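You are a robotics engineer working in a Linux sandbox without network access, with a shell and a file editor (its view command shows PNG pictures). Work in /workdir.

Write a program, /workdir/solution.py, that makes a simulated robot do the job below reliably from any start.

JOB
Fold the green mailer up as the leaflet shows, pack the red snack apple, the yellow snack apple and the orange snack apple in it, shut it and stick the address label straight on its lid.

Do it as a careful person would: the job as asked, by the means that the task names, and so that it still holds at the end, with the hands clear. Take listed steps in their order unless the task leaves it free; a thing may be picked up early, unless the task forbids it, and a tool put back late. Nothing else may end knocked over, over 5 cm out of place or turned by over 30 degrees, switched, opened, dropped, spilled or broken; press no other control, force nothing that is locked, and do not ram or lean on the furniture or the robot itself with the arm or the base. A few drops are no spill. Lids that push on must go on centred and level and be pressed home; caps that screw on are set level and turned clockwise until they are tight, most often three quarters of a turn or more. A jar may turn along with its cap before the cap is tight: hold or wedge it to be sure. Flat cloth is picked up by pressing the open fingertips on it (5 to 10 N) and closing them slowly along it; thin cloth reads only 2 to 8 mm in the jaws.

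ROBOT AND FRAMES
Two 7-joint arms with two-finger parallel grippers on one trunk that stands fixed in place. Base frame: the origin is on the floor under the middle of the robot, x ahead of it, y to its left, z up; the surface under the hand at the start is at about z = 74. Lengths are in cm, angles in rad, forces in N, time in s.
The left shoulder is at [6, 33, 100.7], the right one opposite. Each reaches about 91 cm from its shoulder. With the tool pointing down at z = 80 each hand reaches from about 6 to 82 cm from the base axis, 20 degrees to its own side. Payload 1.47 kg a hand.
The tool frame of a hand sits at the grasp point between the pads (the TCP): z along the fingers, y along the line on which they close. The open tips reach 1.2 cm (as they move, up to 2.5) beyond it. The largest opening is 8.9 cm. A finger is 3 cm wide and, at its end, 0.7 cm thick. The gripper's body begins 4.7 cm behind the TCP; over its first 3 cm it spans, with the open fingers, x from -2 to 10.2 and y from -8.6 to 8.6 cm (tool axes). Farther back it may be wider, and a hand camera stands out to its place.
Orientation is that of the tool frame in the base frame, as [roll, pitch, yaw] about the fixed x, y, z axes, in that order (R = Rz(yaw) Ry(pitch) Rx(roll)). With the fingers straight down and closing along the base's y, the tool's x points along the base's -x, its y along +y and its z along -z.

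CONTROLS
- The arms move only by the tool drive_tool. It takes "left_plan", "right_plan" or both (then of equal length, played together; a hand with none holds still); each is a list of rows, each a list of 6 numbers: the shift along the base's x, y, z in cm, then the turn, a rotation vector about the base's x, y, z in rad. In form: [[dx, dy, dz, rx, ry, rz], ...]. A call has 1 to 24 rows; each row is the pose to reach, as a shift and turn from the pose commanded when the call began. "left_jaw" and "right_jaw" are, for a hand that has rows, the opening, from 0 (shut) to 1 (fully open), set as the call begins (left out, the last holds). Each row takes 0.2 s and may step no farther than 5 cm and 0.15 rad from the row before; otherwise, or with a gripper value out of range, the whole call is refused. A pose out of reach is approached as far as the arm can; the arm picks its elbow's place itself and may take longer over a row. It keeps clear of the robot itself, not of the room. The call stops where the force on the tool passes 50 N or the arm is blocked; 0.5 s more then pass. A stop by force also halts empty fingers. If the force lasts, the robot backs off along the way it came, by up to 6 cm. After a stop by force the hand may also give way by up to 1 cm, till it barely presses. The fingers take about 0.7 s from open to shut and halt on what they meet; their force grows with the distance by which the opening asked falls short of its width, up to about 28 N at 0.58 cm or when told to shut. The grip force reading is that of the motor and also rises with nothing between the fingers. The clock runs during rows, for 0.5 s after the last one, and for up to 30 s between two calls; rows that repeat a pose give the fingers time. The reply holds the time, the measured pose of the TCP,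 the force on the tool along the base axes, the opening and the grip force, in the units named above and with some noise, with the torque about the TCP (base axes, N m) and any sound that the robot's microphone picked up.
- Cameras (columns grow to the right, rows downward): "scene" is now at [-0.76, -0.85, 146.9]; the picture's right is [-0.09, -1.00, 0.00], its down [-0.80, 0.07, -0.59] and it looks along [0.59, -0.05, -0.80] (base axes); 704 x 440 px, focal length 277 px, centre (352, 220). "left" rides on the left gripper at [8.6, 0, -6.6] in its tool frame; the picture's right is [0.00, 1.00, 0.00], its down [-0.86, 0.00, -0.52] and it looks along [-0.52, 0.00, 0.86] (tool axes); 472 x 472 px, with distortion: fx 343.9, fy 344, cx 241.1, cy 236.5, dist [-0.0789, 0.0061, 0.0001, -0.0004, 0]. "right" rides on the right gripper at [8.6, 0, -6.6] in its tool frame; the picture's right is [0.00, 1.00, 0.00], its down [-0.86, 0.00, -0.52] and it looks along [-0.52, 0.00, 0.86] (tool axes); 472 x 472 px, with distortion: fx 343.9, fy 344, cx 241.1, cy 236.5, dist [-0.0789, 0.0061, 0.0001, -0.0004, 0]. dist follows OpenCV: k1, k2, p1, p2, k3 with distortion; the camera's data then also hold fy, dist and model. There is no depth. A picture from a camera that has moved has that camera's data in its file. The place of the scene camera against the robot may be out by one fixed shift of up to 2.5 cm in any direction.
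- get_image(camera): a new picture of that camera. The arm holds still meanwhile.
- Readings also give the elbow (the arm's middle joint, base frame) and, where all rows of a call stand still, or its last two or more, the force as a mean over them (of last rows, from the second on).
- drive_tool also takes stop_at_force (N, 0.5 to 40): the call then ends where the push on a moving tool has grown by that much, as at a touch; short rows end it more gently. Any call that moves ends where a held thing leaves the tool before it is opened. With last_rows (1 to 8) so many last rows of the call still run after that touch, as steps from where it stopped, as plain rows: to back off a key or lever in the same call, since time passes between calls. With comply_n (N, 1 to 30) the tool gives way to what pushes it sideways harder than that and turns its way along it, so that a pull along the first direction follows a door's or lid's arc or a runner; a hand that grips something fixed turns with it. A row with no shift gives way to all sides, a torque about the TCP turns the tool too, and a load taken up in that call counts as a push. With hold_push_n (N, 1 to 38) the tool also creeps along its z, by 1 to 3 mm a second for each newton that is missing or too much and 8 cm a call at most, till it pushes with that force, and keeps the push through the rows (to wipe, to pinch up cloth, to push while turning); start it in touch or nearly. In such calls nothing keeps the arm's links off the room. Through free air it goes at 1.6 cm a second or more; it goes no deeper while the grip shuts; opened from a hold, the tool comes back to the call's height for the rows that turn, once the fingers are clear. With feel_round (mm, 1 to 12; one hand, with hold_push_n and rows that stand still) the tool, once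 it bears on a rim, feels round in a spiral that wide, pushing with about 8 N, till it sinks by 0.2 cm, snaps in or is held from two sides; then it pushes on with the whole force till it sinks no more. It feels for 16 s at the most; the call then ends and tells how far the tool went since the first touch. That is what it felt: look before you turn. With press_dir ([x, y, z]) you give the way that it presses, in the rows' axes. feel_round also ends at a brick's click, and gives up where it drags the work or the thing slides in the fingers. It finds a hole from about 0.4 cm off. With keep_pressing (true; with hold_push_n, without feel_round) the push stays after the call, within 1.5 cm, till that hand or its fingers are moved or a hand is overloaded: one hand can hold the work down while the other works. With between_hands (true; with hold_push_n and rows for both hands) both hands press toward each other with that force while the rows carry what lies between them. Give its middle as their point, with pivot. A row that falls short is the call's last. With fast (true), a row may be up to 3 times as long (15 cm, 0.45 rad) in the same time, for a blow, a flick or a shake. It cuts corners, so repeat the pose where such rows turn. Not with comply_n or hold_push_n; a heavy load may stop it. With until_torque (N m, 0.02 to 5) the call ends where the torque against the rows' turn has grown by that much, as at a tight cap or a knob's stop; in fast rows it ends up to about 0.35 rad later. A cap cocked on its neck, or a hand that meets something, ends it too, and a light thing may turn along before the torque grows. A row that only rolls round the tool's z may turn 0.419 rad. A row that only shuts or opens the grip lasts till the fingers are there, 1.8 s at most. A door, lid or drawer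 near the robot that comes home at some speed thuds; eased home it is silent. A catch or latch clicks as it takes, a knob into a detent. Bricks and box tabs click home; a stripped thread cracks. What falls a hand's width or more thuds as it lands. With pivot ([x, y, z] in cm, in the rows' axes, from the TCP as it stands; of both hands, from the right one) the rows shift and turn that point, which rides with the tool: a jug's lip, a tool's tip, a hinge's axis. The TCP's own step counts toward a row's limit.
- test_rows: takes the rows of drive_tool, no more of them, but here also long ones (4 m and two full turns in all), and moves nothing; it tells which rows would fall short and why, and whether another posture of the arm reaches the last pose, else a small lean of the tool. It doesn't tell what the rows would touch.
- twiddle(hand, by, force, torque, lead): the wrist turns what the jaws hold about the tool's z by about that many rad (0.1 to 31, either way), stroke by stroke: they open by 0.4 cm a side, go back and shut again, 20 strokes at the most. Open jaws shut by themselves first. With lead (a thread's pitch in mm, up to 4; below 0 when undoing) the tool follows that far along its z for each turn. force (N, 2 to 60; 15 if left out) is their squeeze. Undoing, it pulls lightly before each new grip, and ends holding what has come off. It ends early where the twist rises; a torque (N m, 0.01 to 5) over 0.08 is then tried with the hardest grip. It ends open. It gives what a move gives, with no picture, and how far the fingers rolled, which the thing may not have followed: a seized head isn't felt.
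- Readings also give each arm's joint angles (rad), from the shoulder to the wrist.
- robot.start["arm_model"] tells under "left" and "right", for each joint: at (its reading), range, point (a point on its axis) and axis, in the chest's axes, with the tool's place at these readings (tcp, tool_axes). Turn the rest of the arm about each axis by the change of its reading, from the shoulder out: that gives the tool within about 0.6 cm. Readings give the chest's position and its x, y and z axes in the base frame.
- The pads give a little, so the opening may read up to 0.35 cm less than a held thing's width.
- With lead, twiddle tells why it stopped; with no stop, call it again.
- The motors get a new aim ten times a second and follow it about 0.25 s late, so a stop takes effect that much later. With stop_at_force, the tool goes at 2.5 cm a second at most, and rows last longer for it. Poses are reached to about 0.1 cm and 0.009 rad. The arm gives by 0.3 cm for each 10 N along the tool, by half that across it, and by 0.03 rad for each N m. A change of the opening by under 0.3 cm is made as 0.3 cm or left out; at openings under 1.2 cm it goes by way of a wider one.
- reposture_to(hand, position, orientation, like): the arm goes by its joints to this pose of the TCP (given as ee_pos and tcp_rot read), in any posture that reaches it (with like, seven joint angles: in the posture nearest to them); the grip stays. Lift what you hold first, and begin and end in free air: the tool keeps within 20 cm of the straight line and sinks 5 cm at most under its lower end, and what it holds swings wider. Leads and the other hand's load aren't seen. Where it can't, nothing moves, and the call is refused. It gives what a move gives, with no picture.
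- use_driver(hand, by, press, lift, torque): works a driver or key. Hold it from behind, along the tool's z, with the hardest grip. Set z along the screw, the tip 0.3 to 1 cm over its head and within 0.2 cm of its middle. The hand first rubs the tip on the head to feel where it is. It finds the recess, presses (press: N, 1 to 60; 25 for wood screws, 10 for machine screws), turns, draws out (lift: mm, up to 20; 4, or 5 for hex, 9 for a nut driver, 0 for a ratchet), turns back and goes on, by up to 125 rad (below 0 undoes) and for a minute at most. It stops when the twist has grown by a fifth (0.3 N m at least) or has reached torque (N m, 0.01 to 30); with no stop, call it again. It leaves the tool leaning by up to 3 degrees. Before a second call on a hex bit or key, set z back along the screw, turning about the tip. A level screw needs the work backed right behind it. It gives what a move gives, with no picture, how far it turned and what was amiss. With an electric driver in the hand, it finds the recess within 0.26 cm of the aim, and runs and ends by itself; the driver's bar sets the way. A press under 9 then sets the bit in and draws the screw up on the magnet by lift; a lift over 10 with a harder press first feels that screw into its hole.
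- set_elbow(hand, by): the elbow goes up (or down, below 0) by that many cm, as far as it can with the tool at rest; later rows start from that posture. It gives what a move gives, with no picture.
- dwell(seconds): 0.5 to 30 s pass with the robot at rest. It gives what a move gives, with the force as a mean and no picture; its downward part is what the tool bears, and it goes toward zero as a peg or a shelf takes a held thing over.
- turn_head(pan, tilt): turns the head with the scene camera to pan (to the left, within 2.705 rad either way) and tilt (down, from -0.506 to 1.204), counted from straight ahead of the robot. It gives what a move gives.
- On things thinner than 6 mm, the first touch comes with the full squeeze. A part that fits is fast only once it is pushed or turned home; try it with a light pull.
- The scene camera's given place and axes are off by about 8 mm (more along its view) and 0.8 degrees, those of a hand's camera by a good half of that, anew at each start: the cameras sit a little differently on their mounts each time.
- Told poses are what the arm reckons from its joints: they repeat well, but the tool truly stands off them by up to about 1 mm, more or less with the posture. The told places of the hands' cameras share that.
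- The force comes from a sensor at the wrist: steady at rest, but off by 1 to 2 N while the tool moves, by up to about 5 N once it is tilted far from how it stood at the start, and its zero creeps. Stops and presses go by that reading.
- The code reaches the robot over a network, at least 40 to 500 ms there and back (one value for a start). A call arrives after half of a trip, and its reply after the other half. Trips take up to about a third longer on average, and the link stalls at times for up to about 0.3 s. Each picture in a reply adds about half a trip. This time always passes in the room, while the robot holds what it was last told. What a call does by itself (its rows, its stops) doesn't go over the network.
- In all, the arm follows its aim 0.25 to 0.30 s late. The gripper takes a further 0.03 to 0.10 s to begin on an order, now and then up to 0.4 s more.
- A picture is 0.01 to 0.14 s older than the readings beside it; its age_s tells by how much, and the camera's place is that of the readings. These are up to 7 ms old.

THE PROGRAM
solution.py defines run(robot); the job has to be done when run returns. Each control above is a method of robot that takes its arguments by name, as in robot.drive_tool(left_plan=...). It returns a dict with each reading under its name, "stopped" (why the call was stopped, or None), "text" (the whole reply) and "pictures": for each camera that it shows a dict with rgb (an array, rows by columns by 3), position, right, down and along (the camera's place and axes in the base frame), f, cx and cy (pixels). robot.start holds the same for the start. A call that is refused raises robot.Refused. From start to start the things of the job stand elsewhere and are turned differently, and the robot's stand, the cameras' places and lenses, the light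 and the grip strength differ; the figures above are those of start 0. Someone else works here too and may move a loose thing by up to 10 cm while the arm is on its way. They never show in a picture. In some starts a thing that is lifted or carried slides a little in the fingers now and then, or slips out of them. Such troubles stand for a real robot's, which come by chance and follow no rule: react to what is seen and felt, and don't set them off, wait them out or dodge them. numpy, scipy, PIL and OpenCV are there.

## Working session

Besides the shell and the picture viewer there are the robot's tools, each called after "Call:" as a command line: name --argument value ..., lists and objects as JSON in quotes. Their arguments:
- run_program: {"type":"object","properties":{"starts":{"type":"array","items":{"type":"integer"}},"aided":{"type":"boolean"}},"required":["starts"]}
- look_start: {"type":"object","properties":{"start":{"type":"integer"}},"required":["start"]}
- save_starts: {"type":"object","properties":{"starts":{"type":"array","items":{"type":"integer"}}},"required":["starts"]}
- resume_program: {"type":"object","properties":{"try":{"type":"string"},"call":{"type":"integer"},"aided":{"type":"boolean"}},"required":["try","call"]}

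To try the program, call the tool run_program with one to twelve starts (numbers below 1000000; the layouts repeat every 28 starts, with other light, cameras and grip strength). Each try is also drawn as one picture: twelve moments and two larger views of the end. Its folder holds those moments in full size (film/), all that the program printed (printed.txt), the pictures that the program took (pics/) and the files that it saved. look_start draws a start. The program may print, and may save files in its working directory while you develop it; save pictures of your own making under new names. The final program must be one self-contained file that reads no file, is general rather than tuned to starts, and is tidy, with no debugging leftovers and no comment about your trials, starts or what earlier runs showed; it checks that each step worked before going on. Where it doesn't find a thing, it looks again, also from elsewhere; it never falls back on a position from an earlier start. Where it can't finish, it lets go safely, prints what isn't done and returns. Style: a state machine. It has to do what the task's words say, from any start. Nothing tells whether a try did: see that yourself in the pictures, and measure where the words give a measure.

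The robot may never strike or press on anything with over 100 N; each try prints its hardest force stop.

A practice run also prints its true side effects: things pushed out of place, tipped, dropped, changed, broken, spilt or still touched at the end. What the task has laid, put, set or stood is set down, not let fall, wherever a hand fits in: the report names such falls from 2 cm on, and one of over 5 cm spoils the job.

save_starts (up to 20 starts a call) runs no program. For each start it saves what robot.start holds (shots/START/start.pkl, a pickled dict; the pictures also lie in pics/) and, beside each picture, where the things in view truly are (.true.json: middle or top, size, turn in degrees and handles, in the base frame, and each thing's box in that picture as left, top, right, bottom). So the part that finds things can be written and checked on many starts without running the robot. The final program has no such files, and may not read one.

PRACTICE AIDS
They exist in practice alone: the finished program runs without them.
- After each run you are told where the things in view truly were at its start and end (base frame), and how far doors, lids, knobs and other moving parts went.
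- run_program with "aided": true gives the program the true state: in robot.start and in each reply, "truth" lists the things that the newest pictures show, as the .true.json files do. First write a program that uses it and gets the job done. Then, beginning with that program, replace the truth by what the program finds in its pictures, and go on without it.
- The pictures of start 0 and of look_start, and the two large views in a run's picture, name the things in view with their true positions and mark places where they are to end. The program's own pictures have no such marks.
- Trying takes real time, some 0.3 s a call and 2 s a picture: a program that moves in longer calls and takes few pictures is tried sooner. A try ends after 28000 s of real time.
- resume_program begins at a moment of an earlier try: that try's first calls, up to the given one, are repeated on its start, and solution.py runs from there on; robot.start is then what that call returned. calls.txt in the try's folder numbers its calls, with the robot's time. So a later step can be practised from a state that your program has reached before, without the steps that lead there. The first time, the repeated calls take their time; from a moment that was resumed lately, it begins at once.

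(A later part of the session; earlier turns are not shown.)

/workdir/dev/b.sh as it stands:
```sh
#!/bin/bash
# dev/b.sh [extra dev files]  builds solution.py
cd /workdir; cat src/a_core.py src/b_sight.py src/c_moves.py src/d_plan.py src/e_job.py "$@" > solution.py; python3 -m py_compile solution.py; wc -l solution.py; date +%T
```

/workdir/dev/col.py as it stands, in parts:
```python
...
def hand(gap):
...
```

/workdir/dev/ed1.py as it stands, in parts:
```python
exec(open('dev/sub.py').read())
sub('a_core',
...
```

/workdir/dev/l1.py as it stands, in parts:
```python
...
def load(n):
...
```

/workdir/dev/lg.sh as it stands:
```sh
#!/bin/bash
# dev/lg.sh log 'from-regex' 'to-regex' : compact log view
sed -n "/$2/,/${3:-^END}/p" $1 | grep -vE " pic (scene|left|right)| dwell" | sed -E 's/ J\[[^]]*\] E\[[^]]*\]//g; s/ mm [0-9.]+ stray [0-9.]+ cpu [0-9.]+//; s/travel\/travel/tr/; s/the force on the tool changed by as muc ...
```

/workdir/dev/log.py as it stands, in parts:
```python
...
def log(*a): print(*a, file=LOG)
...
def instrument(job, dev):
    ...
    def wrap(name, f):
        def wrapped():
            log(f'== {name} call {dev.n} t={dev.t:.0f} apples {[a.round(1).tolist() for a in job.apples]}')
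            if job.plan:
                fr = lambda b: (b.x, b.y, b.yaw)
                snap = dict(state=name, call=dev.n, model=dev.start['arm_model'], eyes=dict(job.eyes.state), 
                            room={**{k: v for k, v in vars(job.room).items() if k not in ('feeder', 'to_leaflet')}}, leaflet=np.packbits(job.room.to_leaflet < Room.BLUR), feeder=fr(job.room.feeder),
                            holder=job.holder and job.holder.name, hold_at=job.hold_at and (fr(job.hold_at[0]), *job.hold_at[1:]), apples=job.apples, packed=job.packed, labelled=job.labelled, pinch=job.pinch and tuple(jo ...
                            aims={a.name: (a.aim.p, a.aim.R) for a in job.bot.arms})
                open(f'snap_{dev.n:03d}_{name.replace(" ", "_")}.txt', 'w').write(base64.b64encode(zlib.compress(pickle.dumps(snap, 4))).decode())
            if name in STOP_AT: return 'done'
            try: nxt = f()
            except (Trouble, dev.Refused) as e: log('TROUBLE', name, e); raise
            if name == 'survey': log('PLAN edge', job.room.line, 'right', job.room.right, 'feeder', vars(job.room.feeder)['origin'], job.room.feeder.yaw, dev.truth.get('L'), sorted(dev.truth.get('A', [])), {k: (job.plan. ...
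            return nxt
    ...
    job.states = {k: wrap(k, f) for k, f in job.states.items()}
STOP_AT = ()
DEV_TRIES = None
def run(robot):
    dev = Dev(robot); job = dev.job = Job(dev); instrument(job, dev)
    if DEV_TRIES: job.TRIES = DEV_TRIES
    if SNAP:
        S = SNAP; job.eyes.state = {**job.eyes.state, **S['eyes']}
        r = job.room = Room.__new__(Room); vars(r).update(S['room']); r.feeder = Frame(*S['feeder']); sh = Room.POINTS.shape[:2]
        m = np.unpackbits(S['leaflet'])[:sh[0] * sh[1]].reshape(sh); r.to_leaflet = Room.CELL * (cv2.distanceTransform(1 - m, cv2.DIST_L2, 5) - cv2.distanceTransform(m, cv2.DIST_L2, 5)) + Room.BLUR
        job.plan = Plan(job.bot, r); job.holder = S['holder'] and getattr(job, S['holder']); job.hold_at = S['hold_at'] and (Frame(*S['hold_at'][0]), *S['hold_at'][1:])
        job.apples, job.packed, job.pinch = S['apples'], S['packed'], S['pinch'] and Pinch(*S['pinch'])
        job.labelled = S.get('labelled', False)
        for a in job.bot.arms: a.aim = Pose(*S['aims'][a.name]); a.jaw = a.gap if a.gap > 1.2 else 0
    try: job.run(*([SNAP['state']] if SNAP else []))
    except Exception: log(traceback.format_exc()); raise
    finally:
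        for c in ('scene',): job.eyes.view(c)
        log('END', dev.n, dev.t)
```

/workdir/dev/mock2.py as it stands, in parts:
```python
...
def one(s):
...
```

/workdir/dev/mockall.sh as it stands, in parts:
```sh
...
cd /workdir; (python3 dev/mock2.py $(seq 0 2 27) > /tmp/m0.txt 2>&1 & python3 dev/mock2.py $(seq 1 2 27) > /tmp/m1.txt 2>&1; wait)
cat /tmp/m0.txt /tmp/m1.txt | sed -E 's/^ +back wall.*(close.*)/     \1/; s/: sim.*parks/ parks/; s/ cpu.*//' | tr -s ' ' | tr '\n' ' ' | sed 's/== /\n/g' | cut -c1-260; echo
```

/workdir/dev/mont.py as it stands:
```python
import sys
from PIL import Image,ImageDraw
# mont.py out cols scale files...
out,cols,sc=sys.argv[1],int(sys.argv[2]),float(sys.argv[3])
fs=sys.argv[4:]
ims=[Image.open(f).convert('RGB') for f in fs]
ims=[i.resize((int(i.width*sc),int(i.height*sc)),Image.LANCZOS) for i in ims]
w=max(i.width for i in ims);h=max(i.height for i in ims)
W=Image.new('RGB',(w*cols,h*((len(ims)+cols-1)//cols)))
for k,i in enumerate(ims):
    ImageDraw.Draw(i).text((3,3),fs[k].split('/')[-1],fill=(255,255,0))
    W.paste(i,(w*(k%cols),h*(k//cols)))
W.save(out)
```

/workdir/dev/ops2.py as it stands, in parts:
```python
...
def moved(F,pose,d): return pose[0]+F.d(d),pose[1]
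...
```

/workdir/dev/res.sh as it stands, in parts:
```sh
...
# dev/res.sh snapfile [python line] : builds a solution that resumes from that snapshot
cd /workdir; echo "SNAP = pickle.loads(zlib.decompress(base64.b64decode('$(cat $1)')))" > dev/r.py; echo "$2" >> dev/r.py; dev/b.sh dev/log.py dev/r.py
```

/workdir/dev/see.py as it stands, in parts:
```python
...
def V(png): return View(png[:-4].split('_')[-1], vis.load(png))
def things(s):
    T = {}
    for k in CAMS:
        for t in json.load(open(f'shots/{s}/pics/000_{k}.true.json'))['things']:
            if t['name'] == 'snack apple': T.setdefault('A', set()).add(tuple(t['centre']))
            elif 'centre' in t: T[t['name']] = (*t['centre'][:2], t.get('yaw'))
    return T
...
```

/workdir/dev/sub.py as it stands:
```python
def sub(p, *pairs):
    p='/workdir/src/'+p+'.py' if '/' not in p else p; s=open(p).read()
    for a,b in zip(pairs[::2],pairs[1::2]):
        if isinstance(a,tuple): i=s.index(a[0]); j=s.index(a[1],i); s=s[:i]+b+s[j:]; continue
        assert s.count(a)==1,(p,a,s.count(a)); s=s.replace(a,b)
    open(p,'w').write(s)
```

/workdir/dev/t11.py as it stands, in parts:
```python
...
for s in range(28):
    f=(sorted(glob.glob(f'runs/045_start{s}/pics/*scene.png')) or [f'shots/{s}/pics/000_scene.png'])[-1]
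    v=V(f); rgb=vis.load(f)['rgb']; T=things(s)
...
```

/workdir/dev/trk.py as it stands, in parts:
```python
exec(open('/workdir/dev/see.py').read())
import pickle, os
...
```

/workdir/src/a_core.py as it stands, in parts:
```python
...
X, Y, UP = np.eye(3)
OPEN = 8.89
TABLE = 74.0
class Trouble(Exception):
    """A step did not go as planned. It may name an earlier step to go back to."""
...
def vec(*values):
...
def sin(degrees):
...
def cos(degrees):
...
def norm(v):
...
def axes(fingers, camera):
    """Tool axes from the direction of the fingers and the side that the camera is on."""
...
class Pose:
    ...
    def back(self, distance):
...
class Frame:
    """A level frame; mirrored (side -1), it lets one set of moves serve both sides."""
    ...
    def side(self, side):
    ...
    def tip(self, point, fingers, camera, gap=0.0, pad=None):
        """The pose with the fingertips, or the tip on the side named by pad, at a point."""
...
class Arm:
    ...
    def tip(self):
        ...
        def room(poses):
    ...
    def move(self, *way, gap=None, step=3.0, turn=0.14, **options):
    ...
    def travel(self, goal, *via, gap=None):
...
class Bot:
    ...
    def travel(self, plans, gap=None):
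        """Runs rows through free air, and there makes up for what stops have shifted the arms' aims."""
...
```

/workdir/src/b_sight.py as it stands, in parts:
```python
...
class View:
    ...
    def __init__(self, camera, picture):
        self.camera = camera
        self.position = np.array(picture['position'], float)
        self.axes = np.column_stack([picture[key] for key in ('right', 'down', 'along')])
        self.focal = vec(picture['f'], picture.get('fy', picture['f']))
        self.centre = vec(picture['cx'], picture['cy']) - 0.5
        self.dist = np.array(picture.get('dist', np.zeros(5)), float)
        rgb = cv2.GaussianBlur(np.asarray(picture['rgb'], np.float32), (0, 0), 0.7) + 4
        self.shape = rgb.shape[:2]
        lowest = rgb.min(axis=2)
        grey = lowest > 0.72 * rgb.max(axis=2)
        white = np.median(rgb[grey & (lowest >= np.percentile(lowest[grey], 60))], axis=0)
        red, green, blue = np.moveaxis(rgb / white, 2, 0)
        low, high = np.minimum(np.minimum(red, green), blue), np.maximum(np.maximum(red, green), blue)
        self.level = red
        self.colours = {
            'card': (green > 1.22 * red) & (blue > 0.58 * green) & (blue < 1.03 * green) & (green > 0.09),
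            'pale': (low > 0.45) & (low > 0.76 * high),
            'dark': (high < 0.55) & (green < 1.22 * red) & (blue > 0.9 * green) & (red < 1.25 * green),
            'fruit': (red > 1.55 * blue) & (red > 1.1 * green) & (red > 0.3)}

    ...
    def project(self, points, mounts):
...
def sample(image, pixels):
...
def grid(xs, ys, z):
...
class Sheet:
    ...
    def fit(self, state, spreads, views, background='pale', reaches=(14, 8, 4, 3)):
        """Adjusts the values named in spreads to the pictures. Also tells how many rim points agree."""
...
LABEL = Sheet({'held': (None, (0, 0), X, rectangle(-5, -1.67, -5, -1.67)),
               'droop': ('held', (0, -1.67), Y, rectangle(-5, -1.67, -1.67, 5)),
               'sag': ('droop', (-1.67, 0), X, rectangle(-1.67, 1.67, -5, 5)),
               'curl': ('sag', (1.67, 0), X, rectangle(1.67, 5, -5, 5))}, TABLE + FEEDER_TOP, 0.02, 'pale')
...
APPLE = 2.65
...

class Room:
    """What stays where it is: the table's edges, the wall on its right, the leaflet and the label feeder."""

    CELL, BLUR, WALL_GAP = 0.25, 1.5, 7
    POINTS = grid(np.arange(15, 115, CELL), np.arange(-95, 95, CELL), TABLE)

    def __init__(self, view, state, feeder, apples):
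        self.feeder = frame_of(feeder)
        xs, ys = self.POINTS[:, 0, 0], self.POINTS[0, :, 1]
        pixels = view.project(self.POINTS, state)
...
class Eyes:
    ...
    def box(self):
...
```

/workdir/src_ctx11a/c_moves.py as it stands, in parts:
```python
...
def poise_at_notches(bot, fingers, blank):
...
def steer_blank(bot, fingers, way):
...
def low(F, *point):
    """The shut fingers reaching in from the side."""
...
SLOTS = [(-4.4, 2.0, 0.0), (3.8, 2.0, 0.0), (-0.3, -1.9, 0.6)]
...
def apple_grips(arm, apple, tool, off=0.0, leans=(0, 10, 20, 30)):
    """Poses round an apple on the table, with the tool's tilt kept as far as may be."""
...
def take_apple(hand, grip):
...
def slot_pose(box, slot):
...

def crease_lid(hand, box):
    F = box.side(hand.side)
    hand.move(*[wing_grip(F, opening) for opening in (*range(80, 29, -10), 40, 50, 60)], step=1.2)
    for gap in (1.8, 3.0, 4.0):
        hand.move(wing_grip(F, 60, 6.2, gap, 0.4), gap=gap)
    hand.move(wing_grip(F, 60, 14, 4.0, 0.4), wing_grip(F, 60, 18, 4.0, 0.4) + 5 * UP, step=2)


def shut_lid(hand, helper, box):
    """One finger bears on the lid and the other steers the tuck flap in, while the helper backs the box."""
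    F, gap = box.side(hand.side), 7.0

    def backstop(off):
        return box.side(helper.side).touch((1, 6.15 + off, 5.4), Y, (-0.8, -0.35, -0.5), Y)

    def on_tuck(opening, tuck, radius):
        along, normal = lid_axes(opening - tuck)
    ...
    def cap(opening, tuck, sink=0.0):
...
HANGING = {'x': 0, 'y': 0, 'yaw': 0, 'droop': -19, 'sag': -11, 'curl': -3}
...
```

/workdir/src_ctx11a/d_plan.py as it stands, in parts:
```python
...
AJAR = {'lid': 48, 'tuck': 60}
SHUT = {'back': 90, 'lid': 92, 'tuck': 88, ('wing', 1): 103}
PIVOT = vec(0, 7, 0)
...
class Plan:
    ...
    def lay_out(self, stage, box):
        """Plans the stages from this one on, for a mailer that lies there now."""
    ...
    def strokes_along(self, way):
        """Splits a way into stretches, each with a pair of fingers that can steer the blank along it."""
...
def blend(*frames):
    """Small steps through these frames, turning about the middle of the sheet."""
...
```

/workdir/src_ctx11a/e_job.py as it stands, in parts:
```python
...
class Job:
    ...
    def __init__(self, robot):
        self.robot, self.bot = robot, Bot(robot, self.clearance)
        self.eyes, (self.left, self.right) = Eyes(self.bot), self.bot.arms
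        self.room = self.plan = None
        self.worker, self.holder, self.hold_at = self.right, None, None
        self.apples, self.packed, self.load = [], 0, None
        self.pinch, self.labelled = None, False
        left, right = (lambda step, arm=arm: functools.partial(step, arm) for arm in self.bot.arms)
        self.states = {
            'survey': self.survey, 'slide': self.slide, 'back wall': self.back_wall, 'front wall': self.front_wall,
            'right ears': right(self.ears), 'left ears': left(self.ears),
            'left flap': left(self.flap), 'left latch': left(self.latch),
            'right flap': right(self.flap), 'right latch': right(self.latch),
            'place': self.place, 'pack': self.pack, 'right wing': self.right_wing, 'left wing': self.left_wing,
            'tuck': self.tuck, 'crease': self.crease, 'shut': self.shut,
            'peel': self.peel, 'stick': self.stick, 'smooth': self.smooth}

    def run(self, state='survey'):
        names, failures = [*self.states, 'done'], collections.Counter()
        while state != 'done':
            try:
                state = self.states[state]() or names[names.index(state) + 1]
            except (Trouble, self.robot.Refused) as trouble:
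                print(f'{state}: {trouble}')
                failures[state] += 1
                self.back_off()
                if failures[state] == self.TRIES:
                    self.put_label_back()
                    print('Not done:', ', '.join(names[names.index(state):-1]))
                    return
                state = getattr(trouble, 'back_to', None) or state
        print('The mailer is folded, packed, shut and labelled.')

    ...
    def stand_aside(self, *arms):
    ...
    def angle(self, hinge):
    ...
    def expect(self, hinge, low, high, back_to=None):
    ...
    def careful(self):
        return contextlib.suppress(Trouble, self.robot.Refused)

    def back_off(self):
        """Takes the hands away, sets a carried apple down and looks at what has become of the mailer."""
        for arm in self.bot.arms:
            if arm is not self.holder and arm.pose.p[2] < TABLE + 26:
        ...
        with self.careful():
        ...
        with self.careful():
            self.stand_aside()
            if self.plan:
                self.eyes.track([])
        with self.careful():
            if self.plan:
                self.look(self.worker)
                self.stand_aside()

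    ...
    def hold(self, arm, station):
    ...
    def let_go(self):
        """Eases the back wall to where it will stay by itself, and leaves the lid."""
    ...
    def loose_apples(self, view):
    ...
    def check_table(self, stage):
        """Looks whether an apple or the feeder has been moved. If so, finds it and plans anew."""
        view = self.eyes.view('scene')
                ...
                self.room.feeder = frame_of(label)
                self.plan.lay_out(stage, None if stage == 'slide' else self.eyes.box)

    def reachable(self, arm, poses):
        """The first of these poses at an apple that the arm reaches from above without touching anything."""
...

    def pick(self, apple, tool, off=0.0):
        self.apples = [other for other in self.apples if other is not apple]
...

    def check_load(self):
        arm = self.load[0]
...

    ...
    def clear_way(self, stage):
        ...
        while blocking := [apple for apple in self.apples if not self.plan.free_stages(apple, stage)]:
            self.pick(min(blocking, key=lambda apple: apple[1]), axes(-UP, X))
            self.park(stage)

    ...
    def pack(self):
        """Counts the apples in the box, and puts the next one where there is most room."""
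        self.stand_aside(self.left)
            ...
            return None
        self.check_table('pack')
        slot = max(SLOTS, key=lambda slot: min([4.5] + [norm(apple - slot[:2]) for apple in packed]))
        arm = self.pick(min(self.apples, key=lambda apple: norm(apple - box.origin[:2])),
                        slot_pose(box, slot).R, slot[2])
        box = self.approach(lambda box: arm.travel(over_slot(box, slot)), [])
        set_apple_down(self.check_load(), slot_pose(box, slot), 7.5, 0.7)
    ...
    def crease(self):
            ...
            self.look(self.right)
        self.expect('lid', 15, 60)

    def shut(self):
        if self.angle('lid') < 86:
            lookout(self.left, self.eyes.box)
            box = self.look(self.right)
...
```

Call:
resume_program --try "051_start45" --call 430 --aided true

```text
start 45: the program ran to its end; ended at 857 s after 34 calls; force stops 0; side effects: none; picture: runs/052_start45/film.png
truly, at the start (base frame, cm): green mailer middle [49.3, -7.4, 74.1], turned -81.0 degrees; snack apple middle [37.4, -34.1, 76.5], turned 63.0 degrees; green mailer inside top [49.7, -7.3, 74.3], turned -81.0 degrees; snack apple middle [58.0, -45.2, 76.6], turned -148.0 degrees; snack apple middle [67.7, -35.4, 76.6], turned -114.0 degrees; address label middle [50.2, 28.4, 81.5], turned -124.0 degrees; green mailer right inner wall middle [52.7, -28.4, 74.1], turned to 0.0 degrees (shut 90.0, open 0.0); green mailer right wall top middle [52.1, -24.7, 74.1], turned to 0.0 degrees (shut 90.0, open 0.0); green mailer right front ear middle [42.2, -21.3, 74.1], turned to -0.0 degrees (shut 90.0, open 0.0); green mailer right outer wall middle [51.5, -21.0, 74.1], turned to -0.0 degrees (shut 90.0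, open 0.0); green mailer left front ear middle [38.2, 3.6, 74.1], turned to -0.0 degrees (shut 90.0, open 0.0); green mailer left wall top middle [46.5, 10.0, 74.1], turned to 0.0 degrees (shut 90.0, open 0.0); green mailer left outer wall middle [47.1, 6.3, 74.1], turned to -0.0 degrees (shut 90.0, open 0.0); green mailer left inner wall middle [45.9, 13.7, 74.1], turned to 0.0 degrees (shut 90.0, open 0.0); green mailer right back ear middle [60.4, -18.3, 74.1], turned to 0.0 degrees (shut 90.0, open 0.0); green mailer front wall middle [40.1, -8.8, 74.1], turned to 0.0 degrees (shut 90.0, open 0.0)
truly, at the end (base frame, cm): green mailer middle [47.2, -11.2, 74.1], turned -97.0 degrees; snack apple middle [44.4, -10.6, 76.8], turned 121.0 degrees; green mailer inside top [47.6, -11.3, 74.3], turned -97.0 degrees; snack apple middle [48.3, -14.8, 76.9], turned -79.0 degrees; snack apple middle [49.7, -7.0, 76.9], turned -61.0 degrees; address label middle [50.2, 28.4, 81.5], turned -124.0 degrees; green mailer tuck flap middle [45.1, -10.9, 91.9], turned to 55.2 degrees (shut 90.0, open 0.0); green mailer right lid wing middle [47.1, -20.7, 85.2], turned to 83.9 degrees (shut 90.0, open 0.0); green mailer lid middle [50.5, -11.6, 86.2], turned to 24.4 degrees (shut 90.0, open 0.0); green mailer right wall top middle [46.0, -21.2, 81.0], turned to 90.9 degrees (shut 90.0, open 0.0); green mailer front wall middle [41.3, -10.5, 77.6], turned to 89.6 degrees (shut 90.0, open 0.0); green mailer left lid wing middle [49.3, -2.3, 85.2], turned to 92.6 degrees (shut 90.0, open 0.0); green mailer right front ear middle [42.8, -20.8, 77.5], turned to 89.5 degrees (shut 90.0, open 0.0); green mailer right outer wall middle [46.0, -21.5, 77.6], turned to 89.6 degrees (shut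 90.0, open 0.0); green mailer right inner wall middle [46.1, -20.8, 77.6], turned to 88.5 degrees (shut 90.0, open 0.0); green mailer right back ear middle [49.2, -21.5, 77.4], turned to 89.5 degrees (shut 90.0, open 0.0)
truly, parts that move: green mailer right inner wall turns from 90 (shut) to 0 (open) degrees: 0 at the start, 0 to 108.8 on the way, 88.5 at the end; green mailer right wall top turns from 90 (shut) to 0 (open) degrees: 0 at the start, 0 to 99.6 on the way, 90.9 at the end; green mailer right front ear turns from 90 (shut) to 0 (open) degrees: -0 at the start, -78.9 to 172 on the way, 89.5 at the end; green mailer right outer wall turns from 90 (shut) to 0 (open) degrees: -0 at the start, -0 to 90.4 on the way, 89.6 at the end; green mailer left front ear turns from 90 (shut) to 0 (open) degrees: -0 at the start, -78.9 to 172 on the way, 89.5 at the end; green mailer left wall top turns from 90 (shut) to 0 (open) degrees: 0 at the start, 0 to 99.5 on the way, 87.9 at the end; green mailer left outer wall turns from 90 (shut) to 0 (open) degrees: -0 at the start, -0 to 90.4 on the way, 89.6 at the end; green mailer left inner wall turns from 90 (shut) to 0 (open) degrees: 0 at the start, 0 to 109.4 on the way, 91.5 at the end
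The mailer is folded, packed, shut and labelled.
```

```bash
cd /workdir; W=2000 dev/lg.sh runs/052_start45/log.txt '== shut' | sed -E 's/\| .*(lid=[^ ]*) (tuck=[^ ]*).*(Rwing=[^ ]*).*/\1 \2 \3/' | cut -c1-170
```

```text
== shut call 430 t=0 apples []
 431 823s lookout/tr R [17.97 -2.98 16.99] F[0 0 0] g0.0
SEE 433 (48.22,-7.88,-100.9) err [0.08 0.2 0.1 ] -1.1 tilt 0 lid=31 tuck=56/55 Rwing=103/104
 434 829s _exp/tr L [-1.03 -7.08 16.1 ] F[0 0 0] g0.0
 435 831s _exp/tr L [5.54 -7.5 16.02] F[0 0 0] g0.0
 436 832s _exp L [5.55 -2.39 11.24] F[0 0 0] g0.0
 437 834s _exp L [8.63 -2.35 11.2 ] F[-1 0 1] g0.0
SEE 439 (48.08,-8.22,-100.3) err [0.04 0.23 0.1 ] -0.7 tilt 0 lid=31/26 tuck=56/55 Rwing=103/84
 440 836s _exp L [4.97 -7.46 15.93] F[-1 0 0] g0.0
SEE 442 (48.08,-8.18,-100.3) err [0.08 0.24 0.1 ] -0.7 tilt 0 lid=31/26 tuck=56/55 Rwing=103/84
 443 838s _exp L [5.22 -2.32 11.18] F[0 0 0] g0.0
 444 840s _exp L [9.13 -2.42 11.22] F[-1 0 1] g0.0
SEE 446 (47.96,-8.89,-99.8) err [0.1 0.06 0.1 ] -0.2 tilt 0 lid=31/26 tuck=56/55 Rwing=103/84
 447 842s _exp L [4.32 -7.52 16.07] F[0 0 1] g0.0
SEE 449 (47.96,-8.98,-99.8) err [0.02 0.05 0.1 ] -0.2 tilt 0 lid=31/26 tuck=56/55 Rwing=103/84
 450 844s _exp L [4.44 -2.5 11.17] F[0 0 0] g0.0
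 451 847s _exp L [9.45 -2.55 11.22] F[-1 -1 1] g0.0
SEE 453 (48.01,-9.95,-100.9) err [0.1 -0.29 0.1 ] 1.9 tilt 0 lid=31/25 tuck=56/55 Rwing=103/84
 454 849s _exp L [3.41 -7.69 16.02] F[0 0 0] g0.0
SEE 456 (47.99,-10.01,-100.8) err [0.04 -0.29 0.1 ] 1.8 tilt 0 lid=31/25 tuck=56/55 Rwing=103/84
 457 851s _exp L [3.41 -2.64 11.24] F[0 0 0] g0.0
 458 854s _exp L [9.9 -2.64 11.27] F[-1 -1 1] g0.0
SEE 460 (47.75,-11.45,-103.2) err [-0.12 -0.59 0.1 ] 6.2 tilt 0 lid=31/24 tuck=56/55 Rwing=103/83
 461 856s _exp L [2.18 -7.58 16. ] F[0 0 0] g0.0
SEE 463 (47.75,-11.47,-103.2) err [-0.14 -0.59 0.1 ] 6.2 tilt 0 lid=31/24 tuck=56/55 Rwing=103/84
END 464 856.0
```

```bash
cd /workdir; python3 - <<'EOF'
exec(open('dev/sub.py').read())
sub('c_moves', '''def shut_lid(hand, helper, box):''', '''def square_wing(hand, box):
    """The pinched wing stays bent inward. The other hand reaches under the lid and eases it out again."""
    def at(x):
        return box.side(-hand.side).tip((x, -2.4, 11.2), (0, sin(46), -cos(46)), -Y)

    hand.travel(at(5).back(7), gap=0)
    hand.move(at(5.5))
    hand.move(at(7.4), step=0.5)
    hand.move(at(5.5), at(5).back(7), at(-6).back(9))


def shut_lid(hand, helper, box):''')
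sub('d_plan', "SHUT = {'back': 90, 'lid': 92, 'tuck': 88, ('wing', 1): 103}", "SHUT = {'back': 90, 'lid': 92, 'tuck': 88}",
 "    crease_lid(hand, box)\n", "    crease_lid(hand, box)\n    square_wing(other, box)\n")
sub('e_job', """        self.expect('lid', 15, 60)
""", """        self.expect('lid', 15, 60)
        if self.angle('lid') < 38:
            square_wing(self.left, self.eyes.box)
            self.eyes.state['wing', 1] = 95
""")
EOF
cat > dev/labs.py <<'EOF'
import sys, re, math
for d in sys.argv[1:]:
    L = [l for l in open(d + '/log.txt') if l.startswith('LABEL')]
    if not L: print(d, 'no label'); continue
    m = re.search(r'truth \((.*?)\) \((.*?)\)', L[-1])
    if not m: print(d, L[-1][:120]); continue
    l, b = (eval(g) for g in m.groups()); c, s = math.cos(math.radians(b[3])), math.sin(math.radians(b[3])); dx, dy = l[0] - b[0], l[1] - b[1]
    print(d[5:], f'X {dx*c+dy*s:.2f} Y {-dx*s+dy*c:.2f} z {l[2]} yaw {(l[3]-b[3]+180)%360-180:.0f} tilt {l[4]} n', L[-1].split()[2], '| held', re.search(r'\{.*\}', L[-2])[0].replace("'", ''))
EOF
python3 dev/labs.py runs/051_*; python3 dev/mont.py dev/m.png 6 0.55 $(for d in runs/051_start*; do ls $d/pics/*_right.png | tail -1; done)
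```

```text
051_start32 X 1.73 Y 0.03 z 81.0 yaw 1 tilt 2 n 78 | held {x: 0.06, y: -0.14, yaw: -0.05, droop: -22.59, sag: -10.75, curl: -3.03}
051_start33 X 1.73 Y 0.06 z 81.0 yaw 1 tilt 2 n 70 | held {x: 0.02, y: -0.1, yaw: -0.08, droop: -23.52, sag: -10.13, curl: -2.8}
051_start39 X 1.84 Y -0.02 z 81.0 yaw 1 tilt 2 n 79 | held {x: -0.06, y: -0.1, yaw: 0.23, droop: -22.77, sag: -9.77, curl: -2.76}
051_start41 X 1.53 Y -0.03 z 81.0 yaw -1 tilt 2 n 65 | held {x: -0.07, y: 0.12, yaw: 0.5, droop: -22.4, sag: -10.36, curl: -2.88}
051_start44 X 1.79 Y 0.21 z 81.0 yaw 0 tilt 2 n 78 | held {x: 0.03, y: -0.11, yaw: 0.1, droop: -22.08, sag: -11.66, curl: -3.03}
051_start45 X 1.81 Y 0.15 z 81.0 yaw 0 tilt 2 n 76 | held {x: -0.0, y: -0.04, yaw: -0.07, droop: -22.0, sag: -9.82, curl: -2.93}
051_start46 X 1.90 Y 0.17 z 81.0 yaw 0 tilt 2 n 81 | held {x: -0.22, y: 0.03, yaw: 0.02, droop: -21.75, sag: -8.99, curl: -2.86}
051_start48 X 1.69 Y 0.20 z 81.0 yaw 1 tilt 2 n 79 | held {x: -0.04, y: -0.08, yaw: 0.16, droop: -21.68, sag: -11.42, curl: -3.08}
051_start49 X 1.79 Y 0.25 z 81.0 yaw 1 tilt 2 n 82 | held {x: 0.04, y: 0.02, yaw: -0.22, droop: -21.95, sag: -9.7, curl: -2.66}
051_start50 X 1.82 Y 0.08 z 81.0 yaw 0 tilt 2 n 80 | held {x: 0.07, y: -0.07, yaw: -0.03, droop: -22.73, sag: -10.16, curl: -2.87}
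051_start53 X 1.84 Y -0.05 z 81.0 yaw 0 tilt 2 n 80 | held {x: 0.09, y: -0.12, yaw: 0.43, droop: -23.3, sag: -10.69, curl: -2.83}
051_start54 X 1.81 Y 0.15 z 81.0 yaw 0 tilt 2 n 80 | held {x: -0.02, y: 0.12, yaw: -0.07, droop: -21.82, sag: -9.81, curl: -2.85}
```

View /workdir/dev/m.png

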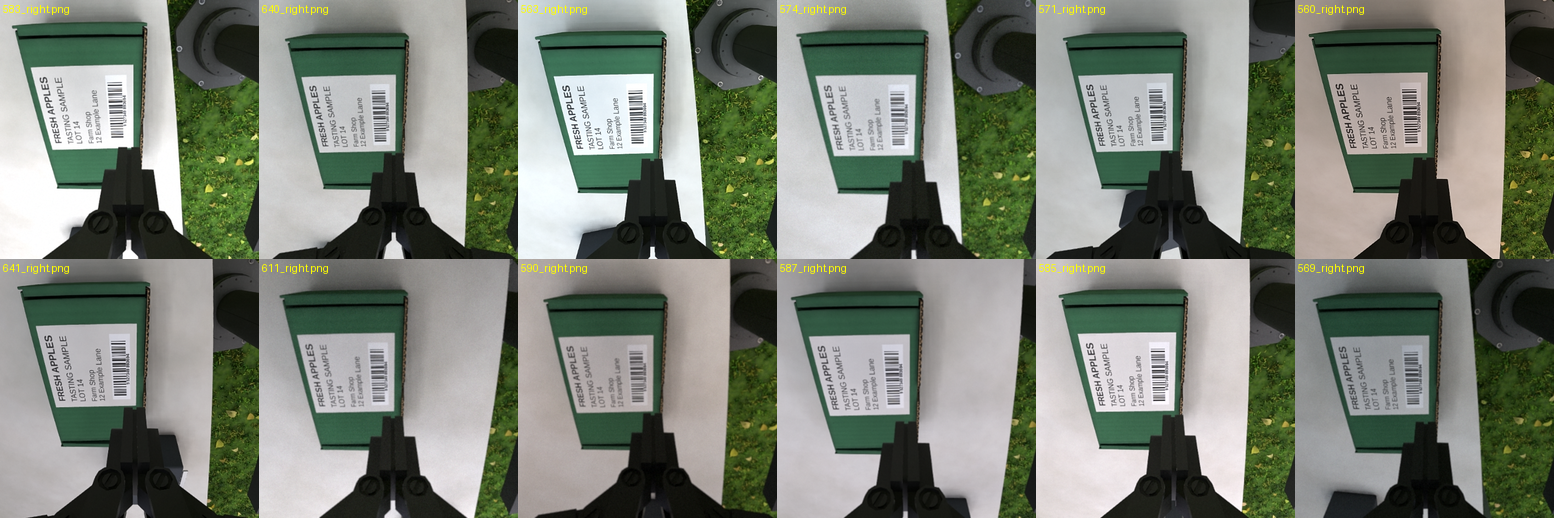

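```bash
cd /workdir; cat dev/see.py | head -20; python3 - <<'EOF'
exec(open('/workdir/dev/see.py').read())
import json
m = dict.fromkeys(itertools.product(('scene','left','right'), range(6)), 0.0)
for s in range(0,28):
    f = f'shots/{s}/pics/000_scene.png'; T = json.load(open(f.replace('.png', '.true.json')))
    T = T if isinstance(T, list) else T.get('truth', T.get('things'))
    A = [t for t in T if 'apple' in t['name']]
    im = np.asarray(Image.open(f).convert('RGB')).astype(float); v = V(f); out = []
    for t in A:
        l, tp, r, b = map(int, t['box']); sub_ = im[tp:b, l:r][v.colours['fruit'][tp:b, l:r]]
        out.append(f"{np.median(sub_[:,1] / sub_[:,0]):.2f}" if len(sub_) > 20 else '  - ')
    if s == 0: print(A[0])
    print(s, *out, end=' | ')
EOF
```

```text
import sys, json, time, glob; sys.path.insert(0, 'dev')
import vis
from PIL import Image
exec(open('src/a_core.py').read() + open('src/b_sight.py').read())
np.set_printoptions(precision=2, suppress=True, linewidth=170)
CAMS = ('scene', 'left', 'right')
M0 = {(c, i): 0.0 for c in CAMS for i in range(6)}
def V(png): return View(png[:-4].split('_')[-1], vis.load(png))
def things(s):
    T = {}
    for k in CAMS:
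        for t in json.load(open(f'shots/{s}/pics/000_{k}.true.json'))['things']:
            if t['name'] == 'snack apple': T.setdefault('A', set()).add(tuple(t['centre']))
            elif 'centre' in t: T[t['name']] = (*t['centre'][:2], t.get('yaw'))
    return T
def classes(v):
    im = np.zeros((*v.shape, 3), np.uint8)
    for k, c in (('card', (0, 200, 0)), ('pale', (255, 255, 255)), ('dark', (0, 0, 200)), ('fruit', (255, 0, 0))): im[v.colours[k]] = c
    return im
def overlay(png, sheet, state, bg='pale', k=1):
{'name': 'snack apple', 'centre': [42.8, -41.4, 76.5], 'size': [5.2, 5.2, 5.0], 'yaw': -7.0, 'tilt': 0, 'foot_top_z': [74.0, 79.0], 'box': [458, 229, 477, 248]}
0 0.42 0.82 0.60 | 1 0.36 0.79 0.68 | 2 0.35 0.76 0.66 | 3 0.36 0.75 0.56 | 4 0.37 0.72 0.64 | 5 0.33 0.74 0.64 | 6 0.36 0.76 0.51 | 7 0.39 0.72 0.55 | 8 0.36 0.74 0.57 | 9 0.37 0.72 0.58 | 10 0.37 0.74 0.50 | 11 0.37 0.76 0.64 | 12 0.37 0.74 0.65 | 13 0.33 0.71 0.57 | 14 0.32 0.73 0.57 | 15 0.36 0.75 0.59 | 16 0.37 0.73 0.60 | 17 0.37 0.75 0.56 | 18 0.35 0.71 0.54 | 19 0.37 0.74 0.56 | 20 0.37 0.74 0.66 | 21 0.35 0.73 0.65 | 22 0.35 0.72 0.51 | 23 0.35 0.76 0.54 | 24 0.35 0.74 0.53 | 25 0.33 0.73 0.63 | 26 0.39 0.80 0.54 | 27 0.34 0.74 0.63 | 
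```

```bash
cd /workdir; python3 - <<'EOF'
exec(open('dev/sub.py').read())
sub('b_sight', '''class Room:
''', '''def yellowness(view, mounts, apple):
    """Low for the red apple, middling for the orange one and high for the yellow one."""
    pixels = view.project(grid(*np.linspace(apple - 1.5, apple + 1.5, 7).T, TABLE + APPLE), mounts)
    return np.median(sample(view.hue, pixels))


class Room:
''', "        self.level = red\n", "        self.level, self.hue = red, green / red\n")
sub('e_job', ('''    def pick(self, apple, tool, off=0.0):''', '''    def check_load(self):'''), '''    def grip_for(self, apple, tool, off):
        """An arm that can take this apple and its pose there, or None."""
        return next(((arm, grip) for arm in (self.right, self.left)
                     if (grip := self.reachable(arm, apple_grips(arm, apple, tool, off)))), None)

    def pick(self, choice, tool, off=0.0):
        """Takes the first of these apples that a hand can get at, after a close look at it."""
        known = self.apples
        for apple in choice:
            self.apples = [other for other in known if other is not apple]
            if way := self.grip_for(apple, tool, off):
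                break
        for _ in range(3):
            if not way:
                raise Trouble('an apple is out of reach')
            arm, grip = way
            if arm is self.left:
                self.stand_aside()
            elif arm is self.holder:
                self.let_go()
            arm.travel(grip + 11 * UP, gap=OPEN)
            seen = [place for place in self.loose_apples(self.eyes.view(arm.name))
                    if all(norm(place - other) > 3 for other in self.apples)]
            if not seen:
                raise Trouble('an apple is not where it was')
            place = min(seen, key=lambda place: norm(place - apple))
            shift, apple = vec(*(place - apple), 0), place
            if norm(shift) < 2:
                self.load = arm, grip.R
                take_apple(arm, grip + shift)
                return self.check_load()
            way = self.grip_for(apple, tool, off)
        raise Trouble('an apple does not stay in its place')

''',
"self.pick(min(blocking, key=lambda apple: apple[1]), axes(-UP, X))", "self.pick(sorted(blocking, key=lambda apple: apple[1]), axes(-UP, X))",
'''        self.check_table('pack')
        slot = max(SLOTS, key=lambda slot: min([4.5] + [norm(apple - slot[:2]) for apple in packed]))
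        arm = self.pick(min(self.apples, key=lambda apple: norm(apple - box.origin[:2])),
                        slot_pose(box, slot).R, slot[2])
''', '''        self.stand_aside()
        view = self.check_table('pack')
        apples = sorted(self.apples, key=functools.partial(yellowness, view, self.eyes.state), reverse=self.packed > 0)
        slot = max(SLOTS, key=lambda slot: min([4.5] + [norm(apple - slot[:2]) for apple in packed]))
        arm = self.pick(apples, slot_pose(box, slot).R, slot[2])
''', '''"""Counts the apples in the box, and puts the next one where there is most room."""''',
'''"""Counts the apples in the box, and puts the next one, red before yellow before orange, where there is room."""''',
'''                self.plan.lay_out(stage, None if stage == 'slide' else self.eyes.box)
''', '''                self.plan.lay_out(stage, None if stage == 'slide' else self.eyes.box)
        return view
''', '''        """Looks whether an apple or the feeder has been moved. If so, finds it and plans anew."""''',
'''        """Looks whether an apple or the feeder has been moved. If so, finds it and plans anew. Gives the picture."""''',
'''            except (Trouble, self.robot.Refused) as trouble:''', '''            except self.mishaps as trouble:''',
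'''        return contextlib.suppress(Trouble, self.robot.Refused)''', '''        return contextlib.suppress(*self.mishaps)''',
'''        self.room = self.plan = None
''', '''        self.mishaps = Trouble, robot.Refused, ValueError, IndexError, cv2.error
        self.room = self.plan = None
''')
EOF
awk 'length > 120 {print FILENAME": "FNR": "$0}' src/*.py; grep -n "yellow\|spot_apples\|class V" dev/mock2.py | cut -c1-220
```

```text
src/c_moves.py: 422:     hand.move(cap(62, 50), cap(55, 62), cap(47, 70), cap(42, 82), cap(41, 94), cap(41, 105), cap(38, 114, 0.1), step=1.2)
src/d_plan.py: 323:         """For how many frames of a way a finger can stay in its notch and leave it. Once off the table, it stays off."""
src/e_job.py: 534:         state, count = LABEL.fit({**self.eyes.state, **HANGING, 'root': root}, spreads, views, 'card', (24, 14, 8, 4, 3))
79:    class V: pass
88:    S['spot_apples'] = lambda v, st: [a.copy() for a in apples + inside]
```

```bash
cd /workdir; python3 - <<'EOF'
exec(open('dev/sub.py').read())
sub('e_job', """        if self.angle('lid') < 38:
            square_wing(self.left, self.eyes.box)
            self.eyes.state['wing', 1] = 95
""", """        if self.angle('lid') < 38 and self.angle(('wing', 1)) > 100:
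            self.eyes.state['wing', 1] = 95
            square_wing(self.left, self.eyes.box)
""",
"""        state, count = LABEL.fit({**self.eyes.state, **HANGING, 'root': root}, spreads, views, 'card', (24, 14, 8, 4, 3))
""", """        guess = {**self.eyes.state, **HANGING, 'root': root}
        state, count = LABEL.fit(guess, spreads, views, 'card', (24, 14, 8, 4, 3))
""")
sub('c_moves', """    hand.move(cap(62, 50), cap(55, 62), cap(47, 70), cap(42, 82), cap(41, 94), cap(41, 105), cap(38, 114, 0.1), step=1.2)
""", """    hand.move(cap(62, 50), cap(55, 62), cap(47, 70), cap(42, 82), cap(41, 94), cap(41, 105), cap(38, 114, 0.1),
              step=1.2)
""")
sub('d_plan', '"""For how many frames of a way a finger can stay in its notch and leave it. Once off the table, it stays off."""',
 '"""For how many frames of a way a finger can stay in its notch. Once off the table, it has to stay off."""')
s = open('dev/mock2.py').read()
s = s.replace("    S['spot_apples'] = lambda", "    S['yellowness'] = lambda v, st, a: np.sin(37 * a[0] + 11 * a[1])\n    S['spot_apples'] = lambda")
open('dev/mock2.py', 'w').write(s)
s = open('dev/log.py').read()
s = s.replace("            if name in STOP_AT: return 'done'\n", "            if name in STOP_AT: return 'done'\n            if name in JOLTS:\n                log('JOLT', name); JOLTS.pop(name)(job); log('JOLTED')\n").replace("STOP_AT = ()\n", "STOP_AT = ()\nJOLTS = {}\nSETUP = None\n").replace("    if DEV_TRIES: job.TRIES = DEV_TRIES\n", "    if DEV_TRIES: job.TRIES = DEV_TRIES\n    if SETUP: SETUP(job, dev)\n")
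open('dev/log.py', 'w').write(s)
EOF
cat > dev/jolt.py <<'EOF'
# dev: emulate someone moving things (the program's belief is put back afterwards)
def _keep(f):
    def g(job):
        before = dict(job.eyes.state); job.stand_aside(); f(job); job.stand_aside(); job.eyes.state = before
    return g
def _cage(job):
    b = job.eyes.box; way = blend(b, Frame(b.x + 6, b.y - 5, b.yaw + 10)); fingers, way = job.plan.strokes_along(way)[0]
    poise_at_notches(job.bot, fingers, b); steer_blank(job.bot, fingers, way)
def _carry(dx, dy, turn):
    def f(job):
        b = job.eyes.box; job.hold(job.left, Frame(b.x + dx, b.y + dy, b.yaw + turn)); job.let_go()
    return f
def _push(side, y):
    def f(job):
        F = job.eyes.box.side(side); hand = job.right if side > 0 else job.left
        hand.travel(low(F, 14, y, 10), gap=0); hand.move(low(F, 13, y, 3), low(F, 3, y, 3), low(F, 9, y, 3), low(F, 14, y, 10), step=1.5)
    return f
def _feeder(job):
    f = job.room.feeder; job.room.feeder = Frame(f.x + 5, f.y + 7, f.yaw + 10)
def _apple(job):
    pick = job.pick
    def once(choice, *a):
        job.pick = pick; choice[0] += vec(-5, -7); return pick(choice, *a)
    job.pick = once
def SETUP(job, dev):
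    x = [t['centre'][0] for t in dev.start['truth'] if t['name'] == 'address label']; x = round(x[0]) if x else 0
    sets = {56: {'back wall': _keep(_cage), 'left ears': _feeder, 'pack': _apple, 'shut': _keep(_push(1, 0.5))},
            62: {'front wall': _keep(_carry(6, -6, 12)), 'pack': _keep(_carry(3, 8, -12)), 'stick': _keep(_push(1, -1))},
            60: {'right ears': _keep(_carry(5, 7, -15)), 'right wing': _keep(_carry(5, -7, 15)), 'shut': _keep(_push(-1, -1)), 'peel': _feeder}}
    JOLTS.update(sets.get(x, {})); log('JOLTS', x, list(JOLTS))
DEV_TRIES = 4
EOF
python3 - <<'EOF'
import json
for s in range(28):
    print(s, [t['centre'][0] for k in ('scene',) for t in json.load(open(f'/workdir/shots/{s}/pics/000_{k}.true.json'))['things'] if t['name']=='address label'], end='; ')
EOF
(python3 dev/mock2.py 14 19 20 > /tmp/m0.txt 2>&1 & python3 dev/mock2.py 24 15 6 > /tmp/m1.txt 2>&1; wait); cat /tmp/m0.txt /tmp/m1.txt | sed -E 's/^ +back wall.*(close.*)/     \1/; s/: sim.*parks/ parks/' | tr -s ' ' | tr '\n' ' ' | sed 's/== /\n/g' | cut -c1-300; echo
```

```text
0 [57.5]; 1 [62.0]; 2 [55.3]; 3 [47.7]; 4 [54.7]; 5 [64.3]; 6 [59.4]; 7 [60.8]; 8 [67.6]; 9 [60.2]; 10 [48.1]; 11 [57.2]; 12 [65.0]; 13 [56.7]; 14 [48.4]; 15 [59.8]; 16 [45.8]; 17 [50.2]; 18 [41.8]; 19 [56.0]; 20 [37.2]; 21 [47.7]; 22 [39.4]; 23 [61.7]; 24 [44.1]; 25 [47.9]; 26 [66.7]; 27 [61.0]; 
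14 parks 1 cpu 30s   close(45,-18,-100)  crease/square_wing/travel/travel: l mailer 1.52  stick/lay_label/dab: hands 3.86  stick/lay_label: hands 3.71 
19 parks 2 cpu 38s   close(48,-8,-100)  crease/square_wing/travel/travel: l mailer 1.52  stick/lay_label/dab: hands 3.69  stick/lay_label: hands 3.60 
20 parks 3 cpu 34s   close(48,-8,-100)  crease/square_wing/travel/travel: l mailer 1.52  stick/lay_label/dab: hands 3.69  stick/lay_label: hands 3.60 
24 parks 2 cpu 29s   close(48,8,-100)  crease/square_wing/travel/travel: l mailer 1.52  stick/lay_label/dab: hands 3.86  stick/lay_label: hands 3.71 
15 parks 2 cpu 29s   close(49,-6,-100)  crease/square_wing/travel/travel: l mailer 1.52  stick/lay_label/dab: hands 3.69  stick/lay_label: hands 3.60 
6 parks 2 cpu 37s   close(48,-8,-100)  crease/square_wing/travel/travel: l mailer 1.52  stick/lay_label/dab: hands 3.69  stick/lay_label: hands 3.60 
```

```bash
cd /workdir; python3 - <<'EOF'
exec(open('dev/sub.py').read())
sub('c_moves', "    hand.travel(at(5).back(7), gap=0)\n", "    hand.travel(at(5).back(10), gap=0)\n", "    hand.move(at(5.5), at(5).back(7), at(-6).back(9))\n", "    hand.move(at(5.5), at(5).back(10), at(-6).back(10))\n")
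EOF
cp dev/jolt.py dev/r.py; dev/b.sh dev/log.py dev/r.py; cp -r src src_ctx11b
```

```text
2473 solution.py
19:10:40
```

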